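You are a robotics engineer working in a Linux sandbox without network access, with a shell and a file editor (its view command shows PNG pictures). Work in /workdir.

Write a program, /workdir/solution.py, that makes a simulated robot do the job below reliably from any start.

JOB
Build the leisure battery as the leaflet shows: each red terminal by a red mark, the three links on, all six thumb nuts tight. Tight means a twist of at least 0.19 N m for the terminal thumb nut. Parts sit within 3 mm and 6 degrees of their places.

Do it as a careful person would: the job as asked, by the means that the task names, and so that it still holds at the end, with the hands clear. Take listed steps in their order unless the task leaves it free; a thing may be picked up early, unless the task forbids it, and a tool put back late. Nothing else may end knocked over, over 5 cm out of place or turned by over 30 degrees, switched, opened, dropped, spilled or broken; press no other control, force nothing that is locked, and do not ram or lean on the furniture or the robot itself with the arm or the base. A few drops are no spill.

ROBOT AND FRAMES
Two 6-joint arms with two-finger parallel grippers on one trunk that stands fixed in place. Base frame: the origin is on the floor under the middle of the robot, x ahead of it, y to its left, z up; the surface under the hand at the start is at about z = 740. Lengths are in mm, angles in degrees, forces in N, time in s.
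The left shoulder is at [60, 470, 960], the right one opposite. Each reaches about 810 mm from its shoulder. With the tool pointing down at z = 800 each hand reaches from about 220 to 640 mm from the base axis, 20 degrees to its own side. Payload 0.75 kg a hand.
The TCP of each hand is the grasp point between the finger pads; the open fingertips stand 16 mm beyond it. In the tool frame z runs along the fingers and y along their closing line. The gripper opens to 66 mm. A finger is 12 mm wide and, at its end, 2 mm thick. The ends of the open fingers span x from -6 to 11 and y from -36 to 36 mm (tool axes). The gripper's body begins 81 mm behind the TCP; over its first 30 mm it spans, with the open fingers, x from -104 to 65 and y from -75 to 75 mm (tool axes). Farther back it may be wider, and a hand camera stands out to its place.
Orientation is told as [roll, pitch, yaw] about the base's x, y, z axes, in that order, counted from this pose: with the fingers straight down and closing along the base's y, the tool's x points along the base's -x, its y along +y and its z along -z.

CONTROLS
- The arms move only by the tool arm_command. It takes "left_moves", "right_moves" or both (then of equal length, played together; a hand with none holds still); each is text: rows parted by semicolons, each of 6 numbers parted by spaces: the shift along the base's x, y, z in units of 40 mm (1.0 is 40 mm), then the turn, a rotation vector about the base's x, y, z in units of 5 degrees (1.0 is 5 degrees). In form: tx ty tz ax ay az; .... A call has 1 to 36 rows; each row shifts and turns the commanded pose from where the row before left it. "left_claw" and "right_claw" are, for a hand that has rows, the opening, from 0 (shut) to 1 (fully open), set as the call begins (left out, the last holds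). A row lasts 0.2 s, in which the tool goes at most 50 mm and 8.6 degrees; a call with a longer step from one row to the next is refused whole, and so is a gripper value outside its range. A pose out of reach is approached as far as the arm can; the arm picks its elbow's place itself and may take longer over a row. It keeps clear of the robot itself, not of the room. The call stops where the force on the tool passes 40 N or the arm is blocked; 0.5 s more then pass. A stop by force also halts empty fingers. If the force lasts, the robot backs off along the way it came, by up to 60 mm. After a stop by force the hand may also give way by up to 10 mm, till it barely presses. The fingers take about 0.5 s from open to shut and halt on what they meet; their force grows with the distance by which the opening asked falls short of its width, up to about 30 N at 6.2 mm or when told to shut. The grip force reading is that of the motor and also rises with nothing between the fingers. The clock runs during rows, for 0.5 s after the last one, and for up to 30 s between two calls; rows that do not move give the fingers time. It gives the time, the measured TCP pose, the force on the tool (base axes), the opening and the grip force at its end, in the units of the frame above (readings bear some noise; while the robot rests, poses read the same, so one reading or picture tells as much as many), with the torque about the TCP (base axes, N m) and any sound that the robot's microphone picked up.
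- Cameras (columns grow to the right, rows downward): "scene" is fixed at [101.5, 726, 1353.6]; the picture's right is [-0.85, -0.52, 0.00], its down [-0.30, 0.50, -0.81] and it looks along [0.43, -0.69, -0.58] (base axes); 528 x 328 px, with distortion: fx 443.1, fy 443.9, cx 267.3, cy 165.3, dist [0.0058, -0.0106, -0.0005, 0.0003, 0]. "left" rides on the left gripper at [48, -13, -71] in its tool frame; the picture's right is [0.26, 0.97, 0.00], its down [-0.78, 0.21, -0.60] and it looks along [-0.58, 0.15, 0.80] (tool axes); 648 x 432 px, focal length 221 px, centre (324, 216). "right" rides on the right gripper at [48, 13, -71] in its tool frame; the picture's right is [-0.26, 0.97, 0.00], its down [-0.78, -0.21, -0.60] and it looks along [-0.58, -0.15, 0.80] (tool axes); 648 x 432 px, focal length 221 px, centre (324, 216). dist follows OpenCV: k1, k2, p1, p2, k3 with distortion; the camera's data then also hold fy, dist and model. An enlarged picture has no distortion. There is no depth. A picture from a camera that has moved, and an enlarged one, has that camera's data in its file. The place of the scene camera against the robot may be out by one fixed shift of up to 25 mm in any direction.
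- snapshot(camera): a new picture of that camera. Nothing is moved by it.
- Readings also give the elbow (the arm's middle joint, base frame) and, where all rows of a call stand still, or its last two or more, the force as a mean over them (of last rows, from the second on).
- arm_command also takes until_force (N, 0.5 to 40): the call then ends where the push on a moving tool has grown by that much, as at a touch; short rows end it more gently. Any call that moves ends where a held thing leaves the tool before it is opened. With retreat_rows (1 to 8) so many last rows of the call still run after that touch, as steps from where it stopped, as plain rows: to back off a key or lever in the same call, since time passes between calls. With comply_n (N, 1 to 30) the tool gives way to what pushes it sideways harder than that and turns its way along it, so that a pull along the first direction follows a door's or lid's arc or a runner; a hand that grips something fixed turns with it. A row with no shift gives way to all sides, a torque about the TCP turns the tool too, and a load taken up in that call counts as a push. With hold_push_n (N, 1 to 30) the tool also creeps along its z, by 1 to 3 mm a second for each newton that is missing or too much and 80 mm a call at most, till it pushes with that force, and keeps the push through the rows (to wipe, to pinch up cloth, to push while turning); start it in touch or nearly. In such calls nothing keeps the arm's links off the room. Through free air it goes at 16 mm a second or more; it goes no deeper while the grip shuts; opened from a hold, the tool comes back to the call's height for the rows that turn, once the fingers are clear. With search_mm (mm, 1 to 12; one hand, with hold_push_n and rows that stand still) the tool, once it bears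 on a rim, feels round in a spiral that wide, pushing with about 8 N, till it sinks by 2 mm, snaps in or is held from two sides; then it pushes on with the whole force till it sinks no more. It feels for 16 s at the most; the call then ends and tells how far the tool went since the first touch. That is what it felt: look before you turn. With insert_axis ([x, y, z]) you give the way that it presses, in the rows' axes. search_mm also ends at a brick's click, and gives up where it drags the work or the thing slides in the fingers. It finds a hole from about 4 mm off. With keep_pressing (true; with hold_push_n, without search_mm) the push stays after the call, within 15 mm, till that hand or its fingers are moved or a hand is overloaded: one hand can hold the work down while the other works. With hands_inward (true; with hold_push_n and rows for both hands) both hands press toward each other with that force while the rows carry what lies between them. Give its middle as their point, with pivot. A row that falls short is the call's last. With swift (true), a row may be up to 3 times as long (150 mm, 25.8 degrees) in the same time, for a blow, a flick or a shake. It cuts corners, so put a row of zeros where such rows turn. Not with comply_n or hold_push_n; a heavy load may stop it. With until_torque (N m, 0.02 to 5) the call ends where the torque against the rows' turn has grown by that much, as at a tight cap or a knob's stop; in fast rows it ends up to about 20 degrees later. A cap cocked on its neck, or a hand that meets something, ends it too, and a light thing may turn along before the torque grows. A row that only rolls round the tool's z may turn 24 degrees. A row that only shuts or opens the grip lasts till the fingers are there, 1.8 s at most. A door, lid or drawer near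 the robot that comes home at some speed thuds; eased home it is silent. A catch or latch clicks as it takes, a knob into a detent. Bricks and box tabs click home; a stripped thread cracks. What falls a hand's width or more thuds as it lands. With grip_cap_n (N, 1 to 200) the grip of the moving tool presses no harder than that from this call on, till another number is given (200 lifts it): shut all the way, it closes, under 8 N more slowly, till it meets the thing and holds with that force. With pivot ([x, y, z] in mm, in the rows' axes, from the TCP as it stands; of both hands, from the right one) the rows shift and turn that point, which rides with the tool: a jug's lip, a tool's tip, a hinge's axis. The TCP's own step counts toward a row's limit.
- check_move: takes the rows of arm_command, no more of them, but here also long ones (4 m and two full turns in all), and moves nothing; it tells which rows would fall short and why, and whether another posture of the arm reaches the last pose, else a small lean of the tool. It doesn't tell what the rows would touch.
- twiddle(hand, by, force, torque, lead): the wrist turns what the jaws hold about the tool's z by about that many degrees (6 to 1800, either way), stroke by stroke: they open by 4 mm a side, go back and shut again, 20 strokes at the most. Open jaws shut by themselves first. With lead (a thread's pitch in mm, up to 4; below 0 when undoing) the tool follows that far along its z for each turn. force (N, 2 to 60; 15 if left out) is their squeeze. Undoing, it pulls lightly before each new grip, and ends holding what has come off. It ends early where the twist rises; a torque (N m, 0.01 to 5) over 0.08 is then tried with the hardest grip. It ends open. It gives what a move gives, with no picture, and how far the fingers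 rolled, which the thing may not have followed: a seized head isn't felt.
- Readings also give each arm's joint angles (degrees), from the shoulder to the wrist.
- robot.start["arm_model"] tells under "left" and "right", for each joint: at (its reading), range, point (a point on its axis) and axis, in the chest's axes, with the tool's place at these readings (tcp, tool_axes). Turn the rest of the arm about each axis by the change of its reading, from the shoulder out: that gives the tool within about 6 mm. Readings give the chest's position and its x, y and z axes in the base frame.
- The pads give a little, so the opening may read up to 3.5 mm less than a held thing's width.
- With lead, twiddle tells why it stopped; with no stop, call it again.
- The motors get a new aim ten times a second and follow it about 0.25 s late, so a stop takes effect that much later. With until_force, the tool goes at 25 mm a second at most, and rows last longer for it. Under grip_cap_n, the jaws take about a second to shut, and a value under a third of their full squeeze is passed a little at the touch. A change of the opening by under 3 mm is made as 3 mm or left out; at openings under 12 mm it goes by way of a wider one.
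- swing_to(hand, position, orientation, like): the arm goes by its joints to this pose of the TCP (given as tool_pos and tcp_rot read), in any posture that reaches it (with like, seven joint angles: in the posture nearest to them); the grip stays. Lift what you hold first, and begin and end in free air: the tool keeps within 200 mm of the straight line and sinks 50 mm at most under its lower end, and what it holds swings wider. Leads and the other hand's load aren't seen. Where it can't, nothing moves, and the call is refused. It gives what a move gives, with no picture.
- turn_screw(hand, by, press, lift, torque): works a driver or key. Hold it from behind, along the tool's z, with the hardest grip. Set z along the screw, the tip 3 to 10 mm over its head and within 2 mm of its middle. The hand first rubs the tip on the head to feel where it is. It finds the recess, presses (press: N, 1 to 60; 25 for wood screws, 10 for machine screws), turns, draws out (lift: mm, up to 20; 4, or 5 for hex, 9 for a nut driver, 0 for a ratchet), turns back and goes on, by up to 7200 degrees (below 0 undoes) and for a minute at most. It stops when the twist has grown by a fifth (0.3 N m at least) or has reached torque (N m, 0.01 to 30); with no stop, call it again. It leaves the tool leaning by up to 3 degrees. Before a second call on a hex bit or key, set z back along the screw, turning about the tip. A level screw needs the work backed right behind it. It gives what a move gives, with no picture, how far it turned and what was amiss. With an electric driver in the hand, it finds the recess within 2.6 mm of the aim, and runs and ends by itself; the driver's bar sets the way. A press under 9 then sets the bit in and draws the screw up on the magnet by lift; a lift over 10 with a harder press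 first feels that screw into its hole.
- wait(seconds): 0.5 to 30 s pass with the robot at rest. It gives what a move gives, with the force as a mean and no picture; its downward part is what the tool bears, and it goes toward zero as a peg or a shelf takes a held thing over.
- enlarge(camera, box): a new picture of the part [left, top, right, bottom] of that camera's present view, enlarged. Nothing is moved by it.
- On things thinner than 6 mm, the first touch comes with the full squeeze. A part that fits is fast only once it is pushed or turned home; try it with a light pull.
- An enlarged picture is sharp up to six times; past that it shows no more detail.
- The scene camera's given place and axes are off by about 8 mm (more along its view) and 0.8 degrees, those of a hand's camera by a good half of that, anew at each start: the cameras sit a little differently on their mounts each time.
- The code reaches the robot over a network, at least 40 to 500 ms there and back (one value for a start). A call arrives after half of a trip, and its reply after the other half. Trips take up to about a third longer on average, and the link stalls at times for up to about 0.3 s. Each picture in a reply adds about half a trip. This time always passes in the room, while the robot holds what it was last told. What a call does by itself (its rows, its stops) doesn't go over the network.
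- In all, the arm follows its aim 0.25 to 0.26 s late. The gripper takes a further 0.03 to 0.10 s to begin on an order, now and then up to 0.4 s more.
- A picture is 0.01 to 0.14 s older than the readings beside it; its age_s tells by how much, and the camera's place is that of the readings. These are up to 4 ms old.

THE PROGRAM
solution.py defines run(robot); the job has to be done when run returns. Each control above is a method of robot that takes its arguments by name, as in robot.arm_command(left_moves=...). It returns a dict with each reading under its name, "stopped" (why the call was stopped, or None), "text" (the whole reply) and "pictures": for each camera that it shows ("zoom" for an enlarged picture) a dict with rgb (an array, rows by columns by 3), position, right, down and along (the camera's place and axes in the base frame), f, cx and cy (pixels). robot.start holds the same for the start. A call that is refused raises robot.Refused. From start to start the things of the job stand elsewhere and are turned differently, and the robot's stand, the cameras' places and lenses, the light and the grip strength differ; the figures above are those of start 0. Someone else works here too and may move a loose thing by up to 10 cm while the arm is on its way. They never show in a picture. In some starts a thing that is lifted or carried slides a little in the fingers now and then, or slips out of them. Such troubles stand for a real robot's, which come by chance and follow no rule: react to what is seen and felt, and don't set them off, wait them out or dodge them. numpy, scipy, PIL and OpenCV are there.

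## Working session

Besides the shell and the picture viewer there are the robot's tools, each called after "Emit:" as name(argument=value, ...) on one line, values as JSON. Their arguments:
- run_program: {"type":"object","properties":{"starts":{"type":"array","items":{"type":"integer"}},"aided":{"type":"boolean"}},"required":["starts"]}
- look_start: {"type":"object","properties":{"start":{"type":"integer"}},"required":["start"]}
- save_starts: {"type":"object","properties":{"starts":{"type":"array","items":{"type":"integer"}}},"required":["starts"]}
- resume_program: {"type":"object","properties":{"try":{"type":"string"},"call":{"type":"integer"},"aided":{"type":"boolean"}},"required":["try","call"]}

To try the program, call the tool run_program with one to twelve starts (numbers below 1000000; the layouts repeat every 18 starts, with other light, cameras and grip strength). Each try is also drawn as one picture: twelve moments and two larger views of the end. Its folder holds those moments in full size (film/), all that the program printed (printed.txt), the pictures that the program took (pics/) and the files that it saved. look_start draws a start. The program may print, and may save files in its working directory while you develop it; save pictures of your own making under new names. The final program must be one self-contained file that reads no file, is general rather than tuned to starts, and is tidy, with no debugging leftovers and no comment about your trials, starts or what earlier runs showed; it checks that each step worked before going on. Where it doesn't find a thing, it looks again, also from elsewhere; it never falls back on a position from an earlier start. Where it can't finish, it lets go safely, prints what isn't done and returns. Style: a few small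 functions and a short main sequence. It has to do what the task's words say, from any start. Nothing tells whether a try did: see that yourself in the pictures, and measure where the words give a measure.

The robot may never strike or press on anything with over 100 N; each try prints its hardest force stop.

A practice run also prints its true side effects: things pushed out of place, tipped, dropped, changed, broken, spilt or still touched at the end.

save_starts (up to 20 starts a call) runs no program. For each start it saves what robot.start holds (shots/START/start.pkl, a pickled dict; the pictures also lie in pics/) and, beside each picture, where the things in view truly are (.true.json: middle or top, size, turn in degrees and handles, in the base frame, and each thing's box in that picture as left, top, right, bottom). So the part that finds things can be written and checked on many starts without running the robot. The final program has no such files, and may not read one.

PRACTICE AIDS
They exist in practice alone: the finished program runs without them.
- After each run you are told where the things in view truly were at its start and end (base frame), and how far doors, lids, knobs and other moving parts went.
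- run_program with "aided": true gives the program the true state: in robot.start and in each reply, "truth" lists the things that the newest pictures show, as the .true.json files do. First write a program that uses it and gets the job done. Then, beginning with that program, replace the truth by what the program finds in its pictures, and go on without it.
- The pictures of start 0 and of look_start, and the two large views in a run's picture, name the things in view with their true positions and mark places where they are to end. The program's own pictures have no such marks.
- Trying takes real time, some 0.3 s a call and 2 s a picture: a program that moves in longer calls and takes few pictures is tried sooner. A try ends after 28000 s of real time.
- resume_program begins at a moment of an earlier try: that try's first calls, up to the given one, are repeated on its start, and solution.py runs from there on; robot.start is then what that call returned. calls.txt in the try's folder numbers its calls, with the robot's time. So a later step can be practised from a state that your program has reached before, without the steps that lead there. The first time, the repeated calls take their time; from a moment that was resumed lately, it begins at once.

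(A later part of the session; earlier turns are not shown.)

Emit:
run_program(starts=[300,301,302,303,304,305,306,307,308,309,310,311])

```text
start 300: the program ran to its end; ended at 1575 s after 958 calls; force stops 0; side effects: none; picture: runs/050_start300/film.png
truly, at the start (base frame, mm): cell case middle [495.0, -35.0, 764.0], turned -88.0 degrees; minus end cell middle [565.0, 328.0, 791.0], turned -59.0 degrees; link cell middle [327.0, 290.0, 789.0], turned 90.0 degrees; link cell middle [537.0, 205.0, 789.0], turned 79.0 degrees; plus end cell middle [340.0, 106.0, 791.0], turned -143.0 degrees; copper cell link middle [341.0, -132.0, 746.0], turned 56.0 degrees; copper cell link middle [542.0, -219.0, 746.0], turned 84.0 degrees; copper cell link middle [606.0, -128.0, 746.0], turned 109.0 degrees; terminal thumb nut middle [272.0, -239.0, 751.0], turned -80.0 degrees; terminal thumb nut middle [390.0, -288.0, 751.0], turned -42.0 degrees; terminal thumb nut middle [471.0, -369.0, 751.0], turned 60.0 degrees; terminal thumb nut middle [420.0, -191.0, 751.0], turned -106.0 degrees; terminal thumb nut middle [652.0, -254.0, 751.0], turned 134.0 degrees; terminal thumb nut middle [439.0, -271.0, 751.0], turned 111.0 degrees; large burner lid middle [380.0, -490.0, 747.0], turned -90.0 degrees; pan support middle [515.0, -540.0, 764.0], turned -95.0 degrees
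truly, at the end (base frame, mm): cell case middle [349.0, 124.0, 764.0], turned -93.0 degrees; link cell middle [348.0, 120.0, 796.0], turned -93.0 degrees; link cell middle [351.0, 165.0, 796.0], turned 87.0 degrees; plus end cell middle [346.0, 74.0, 798.0], turned 87.0 degrees; copper cell link middle [375.0, 95.0, 837.0], turned 88.0 degrees; copper cell link middle [322.0, 143.0, 837.0], turned 89.0 degrees; terminal thumb nut middle [376.0, 118.0, 845.0], turned -141.0 degrees; terminal thumb nut middle [374.0, 72.0, 845.0], turned -34.0 degrees; terminal thumb nut middle [320.0, 121.0, 845.0], turned -95.0 degrees; large burner lid middle [380.0, -490.0, 747.0], turned -90.0 degrees; small burner crown middle [366.0, -576.0, 750.0], turned -130.0 degrees; pan support middle [515.0, -540.0, 764.0], turned -95.0 degrees
Looking again: the nut is not where it was
Looking again: the nut slipped out of the fingers
The battery is built.

start 301: the program ran to its end; ended at 1682 s after 928 calls; force stops 2, the hardest at 40 N; side effects: none; picture: runs/050_start301/film.png
truly, at the start (base frame, mm): cell case middle [517.0, 28.0, 764.0], turned -103.0 degrees; minus end cell middle [270.0, 338.0, 791.0], turned 3.0 degrees; link cell middle [316.0, 105.0, 789.0], turned -67.0 degrees; link cell middle [431.0, 233.0, 789.0], turned -35.0 degrees; plus end cell middle [602.0, 331.0, 791.0], turned 59.0 degrees; copper cell link middle [279.0, -83.0, 746.0], turned -8.0 degrees; copper cell link middle [419.0, -165.0, 746.0], turned -89.0 degrees; copper cell link middle [571.0, -201.0, 746.0], turned -31.0 degrees; terminal thumb nut middle [399.0, -334.0, 751.0], turned -109.0 degrees; terminal thumb nut middle [287.0, -186.0, 751.0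], turned 46.0 degrees; terminal thumb nut middle [452.0, -314.0, 751.0], turned -101.0 degrees; terminal thumb nut middle [421.0, -230.0, 751.0], turned -115.0 degrees; terminal thumb nut middle [380.0, -282.0, 751.0], turned 28.0 degrees; terminal thumb nut middle [499.0, -285.0, 751.0], turned 25.0 degrees; battery leaflet middle [735.0, -86.0, 873.0], turned -90.0 degrees; large burner lid middle [380.0, -440.0, 747.0], turned -90.0 degrees
truly, at the end (base frame, mm): cell case middle [453.0, 208.0, 764.0], turned -108.0 degrees; minus end cell middle [479.0, 290.0, 798.0], turned -108.0 degrees; link cell middle [451.0, 204.0, 796.0], turned -108.0 degrees; link cell middle [465.0, 248.0, 796.0], turned 72.0 degrees; plus end cell middle [437.0, 160.0, 798.0], turned 72.0 degrees; copper cell link middle [499.0, 260.0, 837.0], turned -107.0 degrees; copper cell link middle [432.0, 234.0, 837.0], turned -107.0 degrees; copper cell link middle [471.0, 173.0, 837.0], turned -107.0 degrees; terminal thumb nut middle [424.0, 213.0, 845.0], turned 66.0 degrees; terminal thumb nut middle [506.0, 282.0, 845.0], turned 109.0 degrees; terminal thumb nut middle [477.0, 196.0, 845.0], turned 73.0 degrees; terminal thumb nut middle [492.0, 239.0, 845.0], turned 67.0 degrees; terminal thumb nut middle [438.0, 256.0, 845.0], turned -158.0 degrees; terminal thumb nut middle [463.0, 152.0, 845.0], turned -165.0 degrees; large burner lid middle [380.0, -440.0, 747.0], turned -90.0 degrees; small burner crown middle [366.0, -527.0, 750.0], turned -130.0 degrees
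Looking again: the nut is not where it was
The battery is built.

start 302: the program ran to its end; ended at 1571 s after 906 calls; force stops 0; side effects: none; picture: runs/050_start302/film.png
truly, at the start (base frame, mm): cell case middle [380.0, 122.0, 764.0], turned 4.0 degrees; minus end cell middle [355.0, 566.0, 791.0], turned -87.0 degrees; link cell middle [363.0, 472.0, 789.0], turned -61.0 degrees; link cell middle [337.0, 304.0, 789.0], turned 175.0 degrees; plus end cell middle [493.0, 266.0, 791.0], turned -152.0 degrees; copper cell link middle [312.0, 3.0, 746.0], turned -104.0 degrees; copper cell link middle [410.0, 0.0, 746.0], turned -89.0 degrees; copper cell link middle [509.0, -8.0, 746.0], turned -145.0 degrees; terminal thumb nut middle [357.0, -139.0, 751.0], turned 21.0 degrees; terminal thumb nut middle [298.0, -84.0, 751.0], turned 30.0 degrees; terminal thumb nut middle [340.0, -200.0, 751.0], turned 2.0 degrees; terminal thumb nut middle [396.0, -66.0, 751.0], turned -128.0 degrees; terminal thumb nut middle [487.0, -83.0, 751.0], turned 155.0 degrees; terminal thumb nut middle [549.0, -115.0, 751.0], turned 18.0 degrees; large burner lid middle [330.0, -290.0, 747.0], turned -90.0 degrees; pan support middle [465.0, -340.0, 764.0], turned -95.0 degrees
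truly, at the end (base frame, mm): cell case middle [378.0, 128.0, 764.0], turned 6.0 degrees; minus end cell middle [293.0, 118.0, 798.0], turned 7.0 degrees; link cell middle [337.0, 124.0, 796.0], turned -173.0 degrees; link cell middle [383.0, 129.0, 796.0], turned 6.0 degrees; plus end cell middle [428.0, 134.0, 798.0], turned -174.0 degrees; copper cell link middle [363.0, 99.0, 837.0], turned 4.0 degrees; copper cell link middle [313.0, 149.0, 837.0], turned 4.0 degrees; copper cell link middle [403.0, 159.0, 837.0], turned 5.0 degrees; terminal thumb nut middle [386.0, 101.0, 845.0], turned -171.0 degrees; terminal thumb nut middle [289.0, 146.0, 845.0], turned -168.0 degrees; terminal thumb nut middle [380.0, 157.0, 845.0], turned 174.0 degrees; terminal thumb nut middle [334.0, 151.0, 845.0], turned 39.0 degrees; terminal thumb nut middle [341.0, 96.0, 845.0], turned -43.0 degrees; terminal thumb nut middle [425.0, 162.0, 845.0], turned -133.0 degrees; small burner crown middle [316.0, -376.0, 750.0], turned -130.0 degrees; large burner lid middle [330.0, -290.0, 747.0], turned -90.0 degrees
Looking again: the nut is not where it was
The battery is built.

start 303: the program ran to its end; ended at 1353 s after 682 calls; force stops 1, the hardest at 46 N; side effects: none; picture: runs/050_start303/film.png
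truly, at the start (base frame, mm): cell case middle [426.0, 100.0, 764.0], turned 92.0 degrees; minus end cell middle [488.0, 404.0, 791.0], turned -111.0 degrees; link cell middle [627.0, 428.0, 789.0], turned 119.0 degrees; link cell middle [361.0, 296.0, 789.0], turned 19.0 degrees; plus end cell middle [593.0, 141.0, 791.0], turned 42.0 degrees; copper cell link middle [436.0, -87.0, 746.0], turned 141.0 degrees; copper cell link middle [507.0, -150.0, 746.0], turned -96.0 degrees; copper cell link middle [548.0, -55.0, 746.0], turned -26.0 degrees; terminal thumb nut middle [411.0, -172.0, 751.0], turned -7.0 degrees; terminal thumb nut middle [411.0, -241.0, 751.0], turned 98.0 degrees; terminal thumb nut middle [386.0, -290.0, 751.0], turned 6.0 degrees; terminal thumb nut middle [504.0, -220.0, 751.0], turned 61.0 degrees; terminal thumb nut middle [590.0, -287.0, 751.0], turned -146.0 degrees; terminal thumb nut middle [649.0, -179.0, 751.0], turned -146.0 degrees; large burner lid middle [430.0, -390.0, 747.0], turned -90.0 degrees
truly, at the end (base frame, mm): cell case middle [358.0, 232.0, 764.0], turned 91.0 degrees; minus end cell middle [360.0, 145.0, 798.0], turned 91.0 degrees; link cell middle [358.0, 236.0, 796.0], turned 91.0 degrees; link cell middle [359.0, 190.0, 796.0], turned -89.0 degrees; plus end cell middle [358.0, 277.0, 829.0], turned -89.0 degrees; copper cell link middle [436.0, -87.0, 746.0], turned 141.0 degrees; copper cell link middle [548.0, -55.0, 746.0], turned -26.0 degrees; terminal thumb nut middle [411.0, -172.0, 751.0], turned -7.0 degrees; terminal thumb nut middle [411.0, -241.0, 751.0], turned 98.0 degrees; terminal thumb nut middle [386.0, -290.0, 751.0], turned 6.0 degrees; terminal thumb nut middle [590.0, -287.0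, 751.0], turned -146.0 degrees; small burner crown middle [416.0, -477.0, 750.0], turned -130.0 degrees; large burner lid middle [430.0, -390.0, 747.0], turned -90.0 degrees; pan support middle [565.0, -440.0, 764.0], turned -95.0 degrees
Looking again: the plus cell slipped out of the fingers
Looking again: no loose plus cell is to be seen
Looking again: no loose plus cell is to be seen
Looking again: no loose plus cell is to be seen
Looking again: no loose plus cell is to be seen
Looking again: no loose plus cell is to be seen
Looking again: no loose plus cell is to be seen
Not done: plus cell, link, link, link, nut, nut, nut, nut, nut, nut

start 304: the program ran to its end; ended at 1988 s after 911 calls; force stops 0; side effects: none; picture: runs/050_start304/film.png
truly, at the start (base frame, mm): cell case middle [410.0, -32.0, 764.0], turned -90.0 degrees; minus end cell middle [258.0, 13.0, 791.0], turned 4.0 degrees; link cell middle [488.0, 200.0, 789.0], turned -170.0 degrees; link cell middle [254.0, 287.0, 789.0], turned -120.0 degrees; plus end cell middle [381.0, 256.0, 791.0], turned 72.0 degrees; copper cell link middle [299.0, -130.0, 746.0], turned -101.0 degrees; copper cell link middle [407.0, -201.0, 746.0], turned 84.0 degrees; copper cell link middle [465.0, -222.0, 746.0], turned 78.0 degrees; terminal thumb nut middle [442.0, -382.0, 751.0], turned -105.0 degrees; terminal thumb nut middle [357.0, -285.0, 751.0], turned 19.0 degrees; terminal thumb nut middle [331.0, -226.0, 751.0], turned 160.0 degrees; terminal thumb nut middle [416.0, -279.0, 751.0], turned -52.0 degrees; terminal thumb nut middle [609.0, -315.0, 751.0], turned 149.0 degrees; terminal thumb nut middle [490.0, -304.0, 751.0], turned -136.0 degrees; pan support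 middle [465.0, -540.0, 764.0], turned -95.0 degrees; large burner lid middle [330.0, -490.0, 747.0], turned -90.0 degrees
truly, at the end (base frame, mm): cell case middle [247.0, 56.0, 764.0], turned -92.0 degrees; minus end cell middle [250.0, 142.0, 798.0], turned -92.0 degrees; link cell middle [246.0, 51.0, 796.0], turned -92.0 degrees; link cell middle [248.0, 97.0, 796.0], turned 88.0 degrees; plus end cell middle [245.0, 6.0, 798.0], turned 88.0 degrees; copper cell link middle [219.0, 74.0, 837.0], turned 89.0 degrees; copper cell link middle [272.0, 27.0, 837.0], turned 89.0 degrees; terminal thumb nut middle [274.0, 51.0, 845.0], turned -15.0 degrees; terminal thumb nut middle [276.0, 96.0, 845.0], turned 108.0 degrees; terminal thumb nut middle [278.0, 142.0, 845.0], turned -114.0 degrees; terminal thumb nut middle [220.0, 97.0, 845.0], turned 28.0 degrees; terminal thumb nut middle [273.0, 5.0, 845.0], turned -136.0 degrees; terminal thumb nut middle [218.0, 52.0, 845.0], turned -144.0 degrees; large burner lid middle [330.0, -490.0, 747.0], turned -90.0 degrees; small burner crown middle [316.0, -576.0, 750.0], turned -130.0 degrees; pan support middle [465.0, -540.0, 764.0], turned -95.0 degrees
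Looking again: the link is not where it was
The battery is built.

start 305: the program ran to its end; ended at 1572 s after 872 calls; force stops 0; side effects: none; picture: runs/050_start305/film.png
truly, at the start (base frame, mm): cell case middle [344.0, 160.0, 764.0], turned -176.0 degrees; minus end cell middle [389.0, 469.0, 791.0], turned -139.0 degrees; link cell middle [487.0, 302.0, 789.0], turned -37.0 degrees; link cell middle [325.0, 294.0, 789.0], turned 150.0 degrees; plus end cell middle [522.0, 464.0, 791.0], turned 0.0 degrees; copper cell link middle [232.0, 20.0, 746.0], turned 78.0 degrees; copper cell link middle [316.0, 51.0, 746.0], turned 167.0 degrees; copper cell link middle [450.0, 38.0, 746.0], turned -75.0 degrees; terminal thumb nut middle [224.0, -65.0, 751.0], turned -41.0 degrees; terminal thumb nut middle [349.0, -122.0, 751.0], turned -161.0 degrees; terminal thumb nut middle [422.0, -191.0, 751.0], turned -57.0 degrees; terminal thumb nut middle [328.0, -54.0, 751.0], turned -96.0 degrees; terminal thumb nut middle [511.0, -124.0, 751.0], turned -163.0 degrees; terminal thumb nut middle [413.0, -38.0, 751.0], turned -167.0 degrees; battery leaflet middle [652.0, 109.0, 873.0], turned -90.0 degrees; large burner lid middle [330.0, -340.0, 747.0], turned -90.0 degrees
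truly, at the end (base frame, mm): cell case middle [342.0, 166.0, 764.0], turned -174.0 degrees; minus end cell middle [428.0, 176.0, 798.0], turned -175.0 degrees; link cell middle [337.0, 166.0, 796.0], turned -174.0 degrees; link cell middle [383.0, 170.0, 796.0], turned 6.0 degrees; plus end cell middle [291.0, 161.0, 798.0], turned 5.0 degrees; copper cell link middle [358.0, 195.0, 837.0], turned -175.0 degrees; copper cell link middle [317.0, 135.0, 837.0], turned -174.0 degrees; copper cell link middle [409.0, 144.0, 837.0], turned 7.0 degrees; terminal thumb nut middle [431.0, 148.0, 845.0], turned -111.0 degrees; terminal thumb nut middle [334.0, 194.0, 845.0], turned -2.0 degrees; terminal thumb nut middle [294.0, 134.0, 845.0], turned 103.0 degrees; terminal thumb nut middle [385.0, 142.0, 845.0], turned 74.0 degrees; terminal thumb nut middle [339.0, 138.0, 845.0], turned -4.0 degrees; terminal thumb nut middle [380.0, 198.0, 845.0], turned 4.0 degrees; small burner crown middle [316.0, -426.0, 750.0], turned -130.0 degrees; large burner lid middle [330.0, -340.0, 747.0], turned -90.0 degrees
Looking again: the fingers missed the nut
The battery is built.

start 306: the program ran to its end; ended at 2241 s after 1301 calls; force stops 1, the hardest at 40 N; side effects: none; picture: runs/050_start306/film.png
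truly, at the start (base frame, mm): cell case middle [424.0, 105.0, 764.0], turned 2.0 degrees; minus end cell middle [633.0, 313.0, 791.0], turned -92.0 degrees; link cell middle [510.0, 229.0, 789.0], turned -100.0 degrees; link cell middle [361.0, 268.0, 789.0], turned 104.0 degrees; plus end cell middle [425.0, 356.0, 791.0], turned 103.0 degrees; copper cell link middle [296.0, -15.0, 746.0], turned 151.0 degrees; copper cell link middle [490.0, -12.0, 746.0], turned 165.0 degrees; copper cell link middle [441.0, -88.0, 746.0], turned -35.0 degrees; terminal thumb nut middle [332.0, -243.0, 751.0], turned 55.0 degrees; terminal thumb nut middle [311.0, -185.0, 751.0], turned -89.0 degrees; terminal thumb nut middle [408.0, -305.0, 751.0], turned -25.0 degrees; terminal thumb nut middle [522.0, -170.0, 751.0], turned -161.0 degrees; terminal thumb nut middle [586.0, -253.0, 751.0], turned 169.0 degrees; terminal thumb nut middle [411.0, -253.0, 751.0], turned 124.0 degrees; battery leaflet middle [737.0, 53.0, 873.0], turned -94.0 degrees; large burner lid middle [380.0, -440.0, 747.0], turned -90.0 degrees
truly, at the end (base frame, mm): cell case middle [386.0, 136.0, 764.0], turned 10.0 degrees; minus end cell middle [301.0, 122.0, 798.0], turned 10.0 degrees; link cell middle [346.0, 129.0, 796.0], turned -171.0 degrees; link cell middle [391.0, 138.0, 796.0], turned 9.0 degrees; plus end cell middle [435.0, 146.0, 798.0], turned -170.0 degrees; copper cell link middle [320.0, 153.0, 837.0], turned -174.0 degrees; copper cell link middle [373.0, 106.0, 837.0], turned -172.0 degrees; copper cell link middle [409.0, 169.0, 837.0], turned 8.0 degrees; terminal thumb nut middle [296.0, 149.0, 845.0], turned -141.0 degrees; terminal thumb nut middle [386.0, 165.0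, 845.0], turned -172.0 degrees; terminal thumb nut middle [350.0, 102.0, 845.0], turned 151.0 degrees; terminal thumb nut middle [431.0, 173.0, 845.0], turned -1.0 degrees; terminal thumb nut middle [395.0, 110.0, 845.0], turned -19.0 degrees; terminal thumb nut middle [341.0, 157.0, 845.0], turned -55.0 degrees; large burner lid middle [380.0, -440.0, 747.0], turned -90.0 degrees; small burner crown middle [366.0, -527.0, 750.0], turned -130.0 degrees
Looking again: the link slipped out of the fingers
Looking again: the nut slipped out of the fingers
Looking again: the nut slipped out of the fingers
The battery is built.

start 307: the program ran to its end; ended at 1591 s after 945 calls; force stops 0; side effects: none; picture: runs/050_start307/film.png
truly, at the start (base frame, mm): cell case middle [483.0, 200.0, 764.0], turned 71.0 degrees; minus end cell middle [338.0, 416.0, 791.0], turned -29.0 degrees; link cell middle [338.0, 251.0, 789.0], turned -25.0 degrees; link cell middle [431.0, 7.0, 789.0], turned -148.0 degrees; plus end cell middle [546.0, 444.0, 791.0], turned -83.0 degrees; copper cell link middle [337.0, 41.0, 746.0], turned -146.0 degrees; copper cell link middle [392.0, -104.0, 746.0], turned -72.0 degrees; copper cell link middle [549.0, -47.0, 746.0], turned 139.0 degrees; terminal thumb nut middle [406.0, -292.0, 751.0], turned -116.0 degrees; terminal thumb nut middle [319.0, -234.0, 751.0], turned -77.0 degrees; terminal thumb nut middle [590.0, -132.0, 751.0], turned -158.0 degrees; terminal thumb nut middle [414.0, -180.0, 751.0], turned -72.0 degrees; terminal thumb nut middle [488.0, -275.0, 751.0], turned 150.0 degrees; terminal thumb nut middle [616.0, -179.0, 751.0], turned -77.0 degrees; large burner lid middle [380.0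, -390.0, 747.0], turned -90.0 degrees; pan support middle [515.0, -440.0, 764.0], turned -95.0 degrees
truly, at the end (base frame, mm): cell case middle [444.0, 224.0, 764.0], turned 73.0 degrees; minus end cell middle [419.0, 141.0, 798.0], turned 74.0 degrees; link cell middle [445.0, 229.0, 796.0], turned 73.0 degrees; link cell middle [432.0, 184.0, 796.0], turned -106.0 degrees; plus end cell middle [459.0, 272.0, 798.0], turned -107.0 degrees; copper cell link middle [400.0, 170.0, 837.0], turned 73.0 degrees; copper cell link middle [467.0, 200.0, 837.0], turned -108.0 degrees; copper cell link middle [426.0, 258.0, 837.0], turned 73.0 degrees; terminal thumb nut middle [472.0, 221.0, 845.0], turned 77.0 degrees; terminal thumb nut middle [405.0, 192.0, 845.0], turned -20.0 degrees; terminal thumb nut middle [459.0, 177.0, 845.0], turned 19.0 degrees; terminal thumb nut middle [392.0, 149.0, 845.0], turned 104.0 degrees; terminal thumb nut middle [432.0, 281.0, 845.0], turned -32.0 degrees; terminal thumb nut middle [419.0, 237.0, 845.0], turned 110.0 degrees; small burner crown middle [366.0, -477.0, 750.0], turned -130.0 degrees; large burner lid middle [380.0, -390.0, 747.0], turned -90.0 degrees
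Looking again: the nut is not where it was
Looking again: the nut slipped out of the fingers
The battery is built.

start 308: the program ran to its end; ended at 1501 s after 909 calls; force stops 0; side effects: none; picture: runs/050_start308/film.png
truly, at the start (base frame, mm): cell case middle [426.0, -2.0, 764.0], turned -90.0 degrees; minus end cell middle [509.0, 176.0, 791.0], turned -32.0 degrees; link cell middle [273.0, 38.0, 789.0], turned 143.0 degrees; link cell middle [288.0, 178.0, 789.0], turned 163.0 degrees; plus end cell middle [483.0, 302.0, 791.0], turned 156.0 degrees; copper cell link middle [306.0, -222.0, 746.0], turned -138.0 degrees; copper cell link middle [444.0, -203.0, 746.0], turned 150.0 degrees; copper cell link middle [519.0, -192.0, 746.0], turned 56.0 degrees; terminal thumb nut middle [271.0, -391.0, 751.0], turned 85.0 degrees; terminal thumb nut middle [373.0, -287.0, 751.0], turned -157.0 degrees; terminal thumb nut middle [437.0, -424.0, 751.0], turned -141.0 degrees; terminal thumb nut middle [440.0, -325.0, 751.0], turned -158.0 degrees; terminal thumb nut middle [494.0, -338.0, 751.0], turned 117.0 degrees; terminal thumb nut middle [610.0, -171.0, 751.0], turned -25.0 degrees; large burner lid middle [330.0, -490.0, 747.0], turned -90.0 degrees; battery leaflet middle [678.0, 93.0, 873.0], turned -88.0 degrees
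truly, at the end (base frame, mm): cell case middle [450.0, 216.0, 764.0], turned -91.0 degrees; minus end cell middle [453.0, 303.0, 798.0], turned -91.0 degrees; link cell middle [451.0, 258.0, 796.0], turned 89.0 degrees; link cell middle [450.0, 212.0, 796.0], turned -92.0 degrees; plus end cell middle [448.0, 166.0, 798.0], turned 89.0 degrees; copper cell link middle [481.0, 279.0, 837.0], turned 88.0 degrees; copper cell link middle [422.0, 234.0, 837.0], turned 91.0 degrees; copper cell link middle [476.0, 188.0, 837.0], turned -90.0 degrees; terminal thumb nut middle [422.0, 212.0, 845.0], turned -68.0 degrees; terminal thumb nut middle [481.0, 303.0, 845.0], turned -91.0 degrees; terminal thumb nut middle [476.0, 165.0, 845.0], turned -90.0 degrees; terminal thumb nut middle [423.0, 258.0, 845.0], turned 135.0 degrees; terminal thumb nut middle [478.0, 211.0, 845.0], turned -73.0 degrees; terminal thumb nut middle [479.0, 257.0, 845.0], turned 154.0 degrees; large burner lid middle [330.0, -490.0, 747.0], turned -90.0 degrees; small burner crown middle [316.0, -577.0, 750.0], turned -130.0 degrees
The battery is built.

start 309: the program ran to its end; ended at 1912 s after 1137 calls; force stops 2, the hardest at 40 N; side effects: none; picture: runs/050_start309/film.png
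truly, at the start (base frame, mm): cell case middle [446.0, 179.0, 764.0], turned -104.0 degrees; minus end cell middle [266.0, 216.0, 791.0], turned 9.0 degrees; link cell middle [394.0, 456.0, 789.0], turned -115.0 degrees; link cell middle [240.0, 325.0, 789.0], turned -180.0 degrees; plus end cell middle [479.0, 351.0, 791.0], turned -85.0 degrees; copper cell link middle [317.0, 8.0, 746.0], turned -6.0 degrees; copper cell link middle [388.0, -45.0, 746.0], turned -92.0 degrees; copper cell link middle [495.0, 8.0, 746.0], turned 162.0 degrees; terminal thumb nut middle [272.0, -111.0, 751.0], turned 47.0 degrees; terminal thumb nut middle [293.0, -40.0, 751.0], turned 46.0 degrees; terminal thumb nut middle [386.0, -194.0, 751.0], turned 77.0 degrees; terminal thumb nut middle [431.0, -91.0, 751.0], turned 22.0 degrees; terminal thumb nut middle [506.0, -111.0, 751.0], turned -11.0 degrees; terminal thumb nut middle [563.0, 4.0, 751.0], turned -59.0 degrees; large burner lid middle [330.0, -290.0, 747.0], turned -90.0 degrees; pan support middle [465.0, -340.0, 764.0], turned -95.0 degrees
truly, at the end (base frame, mm): cell case middle [431.0, 178.0, 764.0], turned -112.0 degrees; minus end cell middle [462.0, 259.0, 798.0], turned -112.0 degrees; link cell middle [429.0, 174.0, 796.0], turned -112.0 degrees; link cell middle [446.0, 217.0, 796.0], turned 68.0 degrees; plus end cell middle [411.0, 131.0, 798.0], turned 68.0 degrees; copper cell link middle [481.0, 226.0, 837.0], turned -111.0 degrees; copper cell link middle [411.0, 206.0, 837.0], turned 71.0 degrees; copper cell link middle [445.0, 141.0, 837.0], turned 71.0 degrees; terminal thumb nut middle [472.0, 206.0, 845.0], turned 94.0 degrees; terminal thumb nut middle [488.0, 249.0, 845.0], turned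 -133.0 degrees; terminal thumb nut middle [437.0, 121.0, 845.0], turned -26.0 degrees; terminal thumb nut middle [420.0, 227.0, 845.0], turned -170.0 degrees; terminal thumb nut middle [455.0, 163.0, 845.0], turned 159.0 degrees; terminal thumb nut middle [403.0, 184.0, 845.0], turned 111.0 degrees; small burner crown middle [316.0, -377.0, 750.0], turned -130.0 degrees; large burner lid middle [330.0, -290.0, 747.0], turned -90.0 degrees
Looking again: the plus cell has swivelled in the fingers
Looking again: the link is not where it was
Looking again: the nut slipped out of the fingers
Looking again: the nut slipped out of the fingers
Looking again: the nut slipped out of the fingers
Looking again: the fingers missed the lying nut
The battery is built.

start 310: the program ran to its end; ended at 1428 s after 958 calls; force stops 1, the hardest at 54 N; side effects: none; picture: runs/050_start310/film.png
truly, at the start (base frame, mm): cell case middle [429.0, 86.0, 764.0], turned -110.0 degrees; minus end cell middle [350.0, 428.0, 791.0], turned -45.0 degrees; link cell middle [258.0, 37.0, 789.0], turned 114.0 degrees; link cell middle [308.0, 295.0, 789.0], turned 160.0 degrees; plus end cell middle [511.0, 351.0, 791.0], turned 67.0 degrees; copper cell link middle [253.0, -87.0, 746.0], turned -165.0 degrees; copper cell link middle [406.0, -136.0, 746.0], turned -74.0 degrees; copper cell link middle [469.0, -113.0, 746.0], turned -106.0 degrees; terminal thumb nut middle [263.0, -326.0, 751.0], turned 103.0 degrees; terminal thumb nut middle [342.0, -78.0, 751.0], turned 75.0 degrees; terminal thumb nut middle [432.0, -273.0, 751.0], turned -113.0 degrees; terminal thumb nut middle [388.0, -210.0, 751.0], turned -66.0 degrees; terminal thumb nut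 middle [351.0, -270.0, 751.0], turned -120.0 degrees; terminal thumb nut middle [524.0, -137.0, 751.0], turned 23.0 degrees; large burner lid middle [330.0, -390.0, 747.0], turned -90.0 degrees; pan support middle [465.0, -440.0, 764.0], turned -95.0 degrees
truly, at the end (base frame, mm): cell case middle [448.0, 200.0, 764.0], turned -115.0 degrees; minus end cell middle [484.0, 279.0, 798.0], turned -115.0 degrees; link cell middle [465.0, 238.0, 796.0], turned 65.0 degrees; link cell middle [445.0, 197.0, 796.0], turned -115.0 degrees; plus end cell middle [426.0, 155.0, 798.0], turned 65.0 degrees; copper cell link middle [500.0, 246.0, 837.0], turned 66.0 degrees; copper cell link middle [430.0, 228.0, 837.0], turned -114.0 degrees; copper cell link middle [460.0, 163.0, 837.0], turned -113.0 degrees; terminal thumb nut middle [471.0, 185.0, 845.0], turned -79.0 degrees; terminal thumb nut middle [451.0, 143.0, 845.0], turned 65.0 degrees; terminal thumb nut middle [490.0, 226.0, 845.0], turned 112.0 degrees; terminal thumb nut middle [420.0, 209.0, 845.0], turned -73.0 degrees; large burner lid middle [330.0, -390.0, 747.0], turned -90.0 degrees; small burner crown middle [316.0, -477.0, 750.0], turned -130.0 degrees; pan support middle [465.0, -440.0, 764.0], turned -95.0 degrees
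The battery is built.

start 311: the program ran to its end; ended at 1325 s after 853 calls; force stops 0; side effects: none; picture: runs/050_start311/film.png
truly, at the start (base frame, mm): cell case middle [500.0, 233.0, 764.0], turned -78.0 degrees; minus end cell middle [430.0, 565.0, 791.0], turned -95.0 degrees; link cell middle [342.0, 462.0, 789.0], turned -118.0 degrees; link cell middle [341.0, 284.0, 789.0], turned -36.0 degrees; plus end cell middle [603.0, 540.0, 791.0], turned -11.0 degrees; copper cell link middle [349.0, 178.0, 746.0], turned -52.0 degrees; copper cell link middle [479.0, 47.0, 746.0], turned -95.0 degrees; copper cell link middle [545.0, 8.0, 746.0], turned -105.0 degrees; terminal thumb nut middle [267.0, -125.0, 751.0], turned -123.0 degrees; terminal thumb nut middle [333.0, -85.0, 751.0], turned -7.0 degrees; terminal thumb nut middle [363.0, 5.0, 751.0], turned -109.0 degrees; terminal thumb nut middle [415.0, -13.0, 751.0], turned -55.0 degrees; terminal thumb nut middle [525.0, -141.0, 751.0], turned 28.0 degrees; terminal thumb nut middle [488.0, -23.0, 751.0], turned 12.0 degrees; large burner lid middle [380.0, -240.0, 747.0], turned -90.0 degrees; battery leaflet middle [726.0, 107.0, 873.0], turned -81.0 degrees
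truly, at the end (base frame, mm): cell case middle [476.0, 259.0, 764.0], turned -80.0 degrees; minus end cell middle [460.0, 344.0, 798.0], turned -80.0 degrees; link cell middle [477.0, 255.0, 796.0], turned -80.0 degrees; link cell middle [469.0, 299.0, 796.0], turned 100.0 degrees; plus end cell middle [484.0, 209.0, 798.0], turned 100.0 degrees; copper cell link middle [493.0, 326.0, 837.0], turned -78.0 degrees; copper cell link middle [445.0, 271.0, 837.0], turned -77.0 degrees; copper cell link middle [508.0, 236.0, 837.0], turned -78.0 degrees; terminal thumb nut middle [449.0, 250.0, 845.0], turned -63.0 degrees; terminal thumb nut middle [441.0, 294.0, 845.0], turned 170.0 degrees; terminal thumb nut middle [487.0, 349.0, 845.0], turned 81.0 degrees; terminal thumb nut middle [496.0, 304.0, 845.0], turned 135.0 degrees; terminal thumb nut middle [512.0, 214.0, 845.0], turned -147.0 degrees; terminal thumb nut middle [504.0, 260.0, 845.0], turned -168.0 degrees; small burner crown middle [366.0, -327.0, 750.0], turned -130.0 degrees; large burner lid middle [380.0, -240.0, 747.0], turned -90.0 degrees
The battery is built.
```

```bash
cd /workdir; ls runs/050_start303 runs/050_start303/film; ls runs/050_start303/pics | wc -l; cmp solution.py dev/final.py && echo same
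```

```text
runs/050_start303:
calls.txt
film
film.png
pics
printed.txt
solution.py

runs/050_start303/film:
00_0s.png
01_54s.png
02_81s.png
03_154s.png
04_219s.png
05_310s.png
06_385s.png
07_544s.png
08_795s.png
09_1053s.png
10_1191s.png
11_1353s.png
652
same
```

View /workdir/runs/050_start303/film.png

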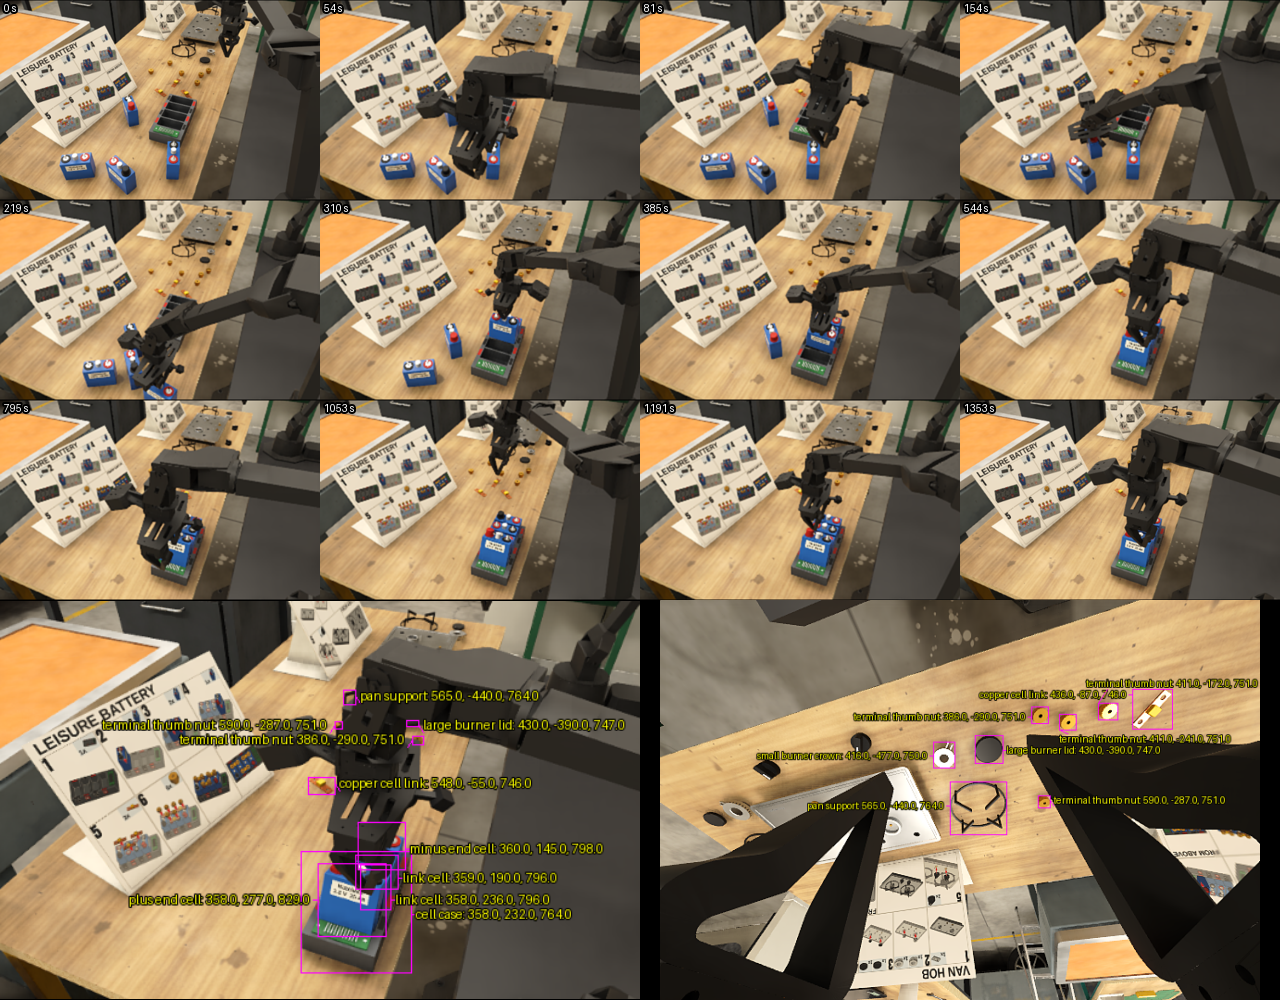

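```bash
cd /workdir; awk '$2>440 && $2<560' runs/050_start303/calls.txt | cut -c1-200 | head -70; ls runs/050_start303/pics | sed -n 130,220p | tr '\n' ' '
```

```text
266 440.2 s arm_command
267 440.4 s snapshot
268 440.7 s enlarge
269 443.5 s arm_command
270 444.8 s arm_command
271 445.0 s snapshot
272 445.4 s enlarge
273 448.0 s arm_command
274 448.2 s snapshot
275 448.5 s enlarge
276 450.5 s arm_command
277 450.7 s snapshot
278 451.0 s enlarge
279 453.2 s arm_command
280 453.4 s snapshot
281 453.7 s enlarge
282 456.3 s arm_command
283 487.6 s arm_command
284 487.8 s snapshot
285 488.1 s enlarge
286 495.7 s arm_command
287 495.9 s snapshot
288 496.2 s enlarge
289 504.0 s arm_command
290 504.2 s snapshot
291 504.5 s enlarge
292 507.1 s arm_command
293 507.3 s snapshot
294 507.6 s enlarge
295 509.6 s arm_command
296 509.8 s snapshot
297 510.1 s enlarge
298 512.1 s arm_command
299 512.3 s snapshot
300 512.6 s enlarge
301 515.4 s arm_command
302 516.9 s arm_command
303 517.1 s snapshot
304 517.4 s enlarge
305 525.0 s arm_command
306 525.2 s snapshot
307 525.5 s enlarge
308 533.3 s arm_command
309 533.5 s snapshot
310 533.8 s enlarge
311 536.4 s arm_command
312 536.6 s snapshot
313 536.9 s enlarge
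314 538.7 s arm_command
315 538.9 s snapshot
316 539.2 s enlarge
317 541.2 s arm_command
318 541.4 s snapshot
319 541.7 s enlarge
320 544.5 s arm_command
194_zoom.png 197_zoom.json 197_zoom.png 204_zoom.json 204_zoom.png 207_zoom.json 207_zoom.png 218_zoom.json 218_zoom.png 220_zoom.json 220_zoom.png 234_zoom.json 234_zoom.png 237_zoom.json 237_zoom.png 240_zoom.json 240_zoom.png 242_zoom.json 242_zoom.png 250_zoom.json 250_zoom.png 253_zoom.json 253_zoom.png 268_zoom.json 268_zoom.png 271_zoom.json 271_zoom.png 275_zoom.json 275_zoom.png 277_zoom.json 277_zoom.png 292_left.json 292_left.png 293_zoom.json 293_zoom.png 295_left.json 295_left.png 296_zoom.json 296_zoom.png 298_left.json 298_left.png 299_zoom.json 299_zoom.png 301_left.json 301_left.png 302_zoom.json 302_zoom.png 305_right.json 305_right.png 306_zoom.json 306_zoom.png 308_right.json 308_right.png 309_zoom.json 309_zoom.png 312_right.json 312_right.png 313_zoom.json 313_zoom.png 315_right.json 315_right.png 316_zoom.json 316_zoom.png 320_left.json 320_left.png 321_zoom.json 321_zoom.png 323_left.json 323_left.png 324_zoom.json 324_zoom.png 326_left.json 326_left.png 327_zoom.json 327_zoom.png 329_left.json 329_left.png 330_zoom.json 330_zoom.png 332_left.json 332_left.png 333_zoom.json 333_zoom.png 335_left.json 335_left.png 336_zoom.json 336_zoom.png 340_right.json 340_right.png 341_zoom.json 341_zoom.png 
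```

```bash
cd /workdir; sed -n 225,268p runs/050_start303/calls.txt | cut -c1-200; python3 - <<'EOF'
import cv2,numpy as np
d='/workdir/runs/050_start303/pics/'
N=['275_zoom','277_zoom','292_left','295_left','296_zoom','301_left']
I=[cv2.resize(cv2.imread(d+n+'.png'),(600,400)) for n in N]
for i,n in zip(I,N): cv2.putText(i,n,(5,20),0,0.7,(0,255,0),2)
cv2.imwrite('/workdir/tmp/s.png',np.vstack([np.hstack(I[k:k+2]) for k in (0,2,4)]))
EOF
```

```text
225 382.0 s arm_command
226 383.1 s arm_command
227 384.6 s arm_command
228 385.9 s arm_command
229 387.2 s arm_command
230 389.9 s arm_command
231 391.2 s arm_command
232 392.5 s arm_command
233 393.8 s arm_command
234 395.1 s arm_command
235 396.4 s arm_command
236 396.6 s enlarge
237 398.9 s arm_command
238 400.4 s arm_command
239 400.6 s enlarge
240 406.1 s arm_command
241 407.2 s arm_command
242 407.4 s enlarge
243 408.6 s arm_command
244 408.8 s enlarge
245 410.5 s arm_command
246 411.6 s arm_command
247 412.7 s arm_command
248 413.8 s arm_command
249 415.1 s arm_command
250 416.6 s arm_command
251 423.3 s arm_command
252 425.0 s arm_command
253 426.3 s arm_command
254 427.6 s arm_command
255 429.3 s arm_command
256 430.4 s arm_command
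257 431.7 s arm_command
258 431.9 s snapshot
259 432.2 s enlarge
260 435.0 s arm_command
261 435.1 s snapshot
262 435.5 s enlarge
263 437.5 s arm_command
264 437.7 s snapshot
265 438.0 s enlarge
266 440.2 s arm_command
267 440.4 s snapshot
268 440.7 s enlarge
```

View /workdir/tmp/s.png

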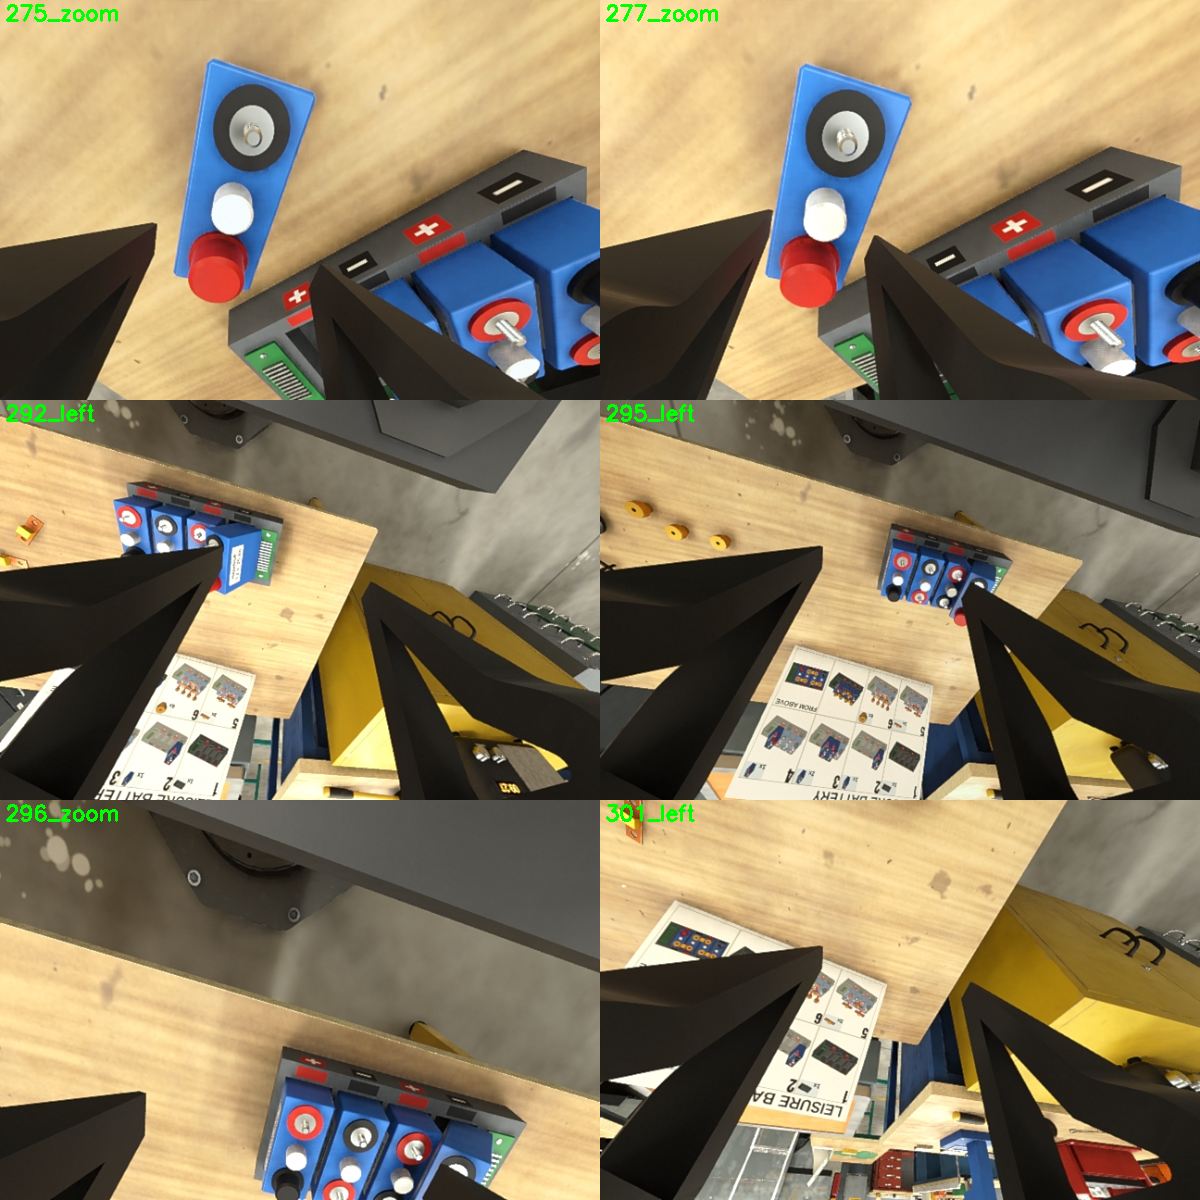

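```bash
cd /workdir; cat dev/tslips.py; echo ----; cat dev/tfall.py; echo ----; cat dev/replay.py; echo ---; cat dev/dbg.py; ls runs | awk -F_ '{print $1}' | uniq -c | tail -22 | tr '\n' ';'; grep -h "slipped" runs/*/printed.txt | sort | uniq -c
```

```text
"""tslips.py RUN_start ... : where slipped parts came to rest"""
import sys,re; sys.path[:0]=['/workdir/dev']
from replay import *
for r in sys.argv[1:]:
    d=rdir(r); L=[l for l in open(d+'/dbg.txt') if 'slipped' in l]
    if not L: continue
    R=recs(r)
    for l in L:
        n=int(l.split()[0]); name=re.search('the (.*) slipped',l).group(1)
        key='copper' if name=='link' else 'thumb nut' if 'nut' in name else 'cell'
        side='left' if 'left_moves' in R[n][1] else 'right'
        T=lambda k:[(t['centre'],t['yaw'],t['tilt']) for t in R[k][2].get('truth',[]) if key in t['name'] and 'case' not in t['name'] and (key!='cell' or 'copper' not in t['name'])]
        before=T(n-1); after=[]
        for k in range(n,min(n+30,len(R))):
            for t in T(k):
                if t not in before and t not in after: after.append(t)
        print(r,n,name,side,np.round(R[n][2][side+'_tool_pos']),[a for a in after if a[2]>3 or a[0][2]>760][:3], len(after))
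----
"""tfall.py RUN state from to [shapes] : spots shapes in recorded survey pictures and lists the groups"""
import sys; sys.path[:0]=['/workdir/dev']
from replay import *
from main import *
from exp_dip import load_state
import time,dbg
from sheet import sheet
np.set_printoptions(precision=1,suppress=True,linewidth=200)
def views(run,state,a,b):
    R=recs(run)
    class Rb: start=R[0][2]
    B=Bench(Rb); load_state(B,state); V=[]
    for n in range(a,min(b,len(R))):
        if R[n][0] in('snapshot','enlarge'):
            side=R[n][1]['camera']; arm=getattr(B,side); arm.bias=arm.usual_bias
            m=max(k for k in range(n) if R[k][0] in ('arm_command','start')); arm.read(R[m][2])
            V.append(View(arm,list(unpack(R[n][2])['pictures'].values())[0])); V[-1].n=n
    return B,V,R
if __name__=='__main__':
    B,V,R=views(sys.argv[1],sys.argv[2],int(sys.argv[3]),int(sys.argv[4])); S=[]
    for shape in (B.battery(),*CELLS,LINK,NUT,*FALLEN):
        if len(sys.argv)>5 and shape.kind not in sys.argv[5]: continue
        t=time.time(); S+=[s for v in V for s in spot(v,shape,(420,v.camera[1,3]),380)]; print(shape.name,'%.1fs'%(time.time()-t),end='; ')
    print(len(V))
    G=group(S,15)
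    for g in G: print(g[0].footing[:2,3],'%.0f'%yaw_of(g[0].footing),' | '.join('%s %.2f/%d'%(s.shape.name,s.share,s.count) for s in g[:6]))
    print([(t.shape.name,t.pose[:2,3].round().tolist()) for t in B.identify(G) if t.shape in FALLEN])
----
"""offline replay of a tap.pkl: replay.py RUN[_start] -> runs solution.run on the recorded replies"""
import sys,glob,pickle,os,numpy as np
sys.path[:0]=['/workdir/dev','/workdir']
from tap import unpack
class End(BaseException): pass
class Refused(Exception): pass
def rdir(r):
    r=str(r).split('_'); return glob.glob('/workdir/runs/%03d_start%s'%(int(r[0]),r[1] if len(r)>1 else '*'))[0]
def recs(r):
    out=[]
    with open(rdir(r)+'/tap.pkl','rb') as f:
        while True:
            try: out.append(pickle.load(f))
            except (EOFError,pickle.UnpicklingError): return [o for o in out if o[0]!='note']
class Replay:
    Refused=Refused
    def __init__(s,r,until=None):
        s.R=recs(r); s.start=unpack(s.R[0][2]); s.n=0; s.until=until or len(s.R)-1; s.last=s.start
    def note(s,**k): pass
    def __getattr__(s,name):
        def f(**k):
            if s.n>=s.until or s.R[s.n+1][0]!=name: raise End(s.n,name)
            s.n+=1; s.last=unpack(s.R[s.n][2]); return s.last
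        return f
def setup(r,until=None,d='/workdir/tmp/re'):
    import dbg,shutil
    shutil.rmtree(d,ignore_errors=True); os.makedirs(d); dbg.STATE.update(dir=d,f=None)
    robot=dbg.STATE['tap']=Replay(r,until); return robot
---
import numpy as np, cv2, os
np.set_printoptions(precision=1, suppress=True, linewidth=200)
STATE=dict(tap=None,n=0,f=None,dir='.',pics=True)
def fmt(a): return '%.2f'%a if isinstance(a,(float,np.floating)) else str(a)
def TAP(robot):
    from tap import Tap
    if STATE['tap'] is None: STATE['tap']=Tap(robot)
    return STATE['tap']
def draw_map(B,extra=None):
    from main import CORNER,GRID
    h,o=B.terrain(); im=np.zeros((*h.shape,3),np.uint8); im[:]=np.clip(h,0,255)[...,None]*np.array([.3,.3,.8])+40
    im[B.bare]=(150,190,210); im[B.usable]=(170,235,200); im[o>=0]=(200,100,0)
    if extra is not None: im[extra]=im[extra]//2+np.array([100,0,100],np.uint8)
    im=np.ascontiguousarray(im); c=(np.array([60,470])-CORNER)/GRID; cv2.circle(im,(int(c[1]),int(c[0])),int(515/GRID),(0,0,0),1)
    return cv2.resize(im[::-1,::-1],None,fx=2,fy=2,interpolation=cv2.INTER_NEAREST)
def dump(B,path):
    import pickle
    pickle.dump(dict(arms=[{k:v for k,v in a.__dict__.items() if k in('mount','usual_bias','bias','slack','hold','weight')} for a in B.arms],things=[(t.shape.name,t.pose,t.home,t.seat) for t in B.things],bare=B.bare,usable=B.usable,surveys=B.surveys),open(path,'wb'))
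def DBG(*a,view=None,items=(),others=(),bench=None,save=None):
    if STATE['tap'] is None: return
    if STATE['f'] is None: STATE['f']=open(STATE['dir']+'/dbg.txt','w'); os.makedirs(STATE['dir']+'/ov',exist_ok=True)
    n=STATE['tap'].n; s='%d '%n+' '.join(map(fmt,a)); STATE['f'].write(s+'\n'); STATE['f'].flush()
    if bench is not None: cv2.imwrite(STATE['dir']+'/ov/%04d_map.jpg'%n,draw_map(bench))
    if (save or bench) is not None: dump(save or bench,STATE['dir']+'/ov/%04d_state.pkl'%n)
    if view is not None and STATE['pics']:
        cv2.imwrite(STATE['dir']+'/ov/%04d_%s.jpg'%(n,a[0].split()[0]),paint(view,items,others=others,text=s[:64]))
def paint(v,items=(),k=1,others=(),mask=False,text=None):
    from main import seek_edges,apply
    im=np.clip(v.rgb[:,:,::-1]*255,0,255).astype(np.uint8)
    if mask: im[v.clear==0]=im[v.clear==0]//2+np.array([60,0,60],np.uint8)
    im=cv2.resize(im,None,fx=k,fy=k,interpolation=cv2.INTER_CUBIC)
    for shape,pose,*lab in items:
        e=shape.edges[v.visible(shape,pose,list(others)+[(i[0],i[1]) for i in items if i[1] is not pose])]
        if not len(e): continue
        _,_,off,st=seek_edges(v,e,pose,1.8); U=v.pixels(apply(pose,e[:,:3]))
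        for u,o,s in zip(U,off,st):
            cv2.circle(im,tuple(np.round(((u+0.5)*k-0.5)*4).astype(int).tolist()),6,(0,255,0) if abs(o)<1.8 and s>0.03 else (255,0,255),-1,cv2.LINE_AA,2)
        if lab: cv2.putText(im,lab[0],tuple((U.mean(0)*k+10).astype(int).tolist()),0,0.5,(255,0,0),1)
    if text: cv2.putText(im,text,(4,18),0,0.55,(0,0,0),3); cv2.putText(im,text,(4,18),0,0.55,(0,255,255),1)
    return im
      7 029;      1 030;      1 031;      1 032;      1 033;      1 034;      1 035;      1 036;      1 037;     12 038;      1 039;      1 040;      1 041;      1 042;     12 043;      2 044;      1 045;      2 046;      1 047;     12 048;      1 049;     12 050;      3 Looking again: the link cell slipped out of the fingers
      6 Looking again: the link slipped out of the fingers
      4 Looking again: the minus cell slipped out of the fingers
     18 Looking again: the nut slipped out of the fingers
      5 Looking again: the plus cell slipped out of the fingers
```

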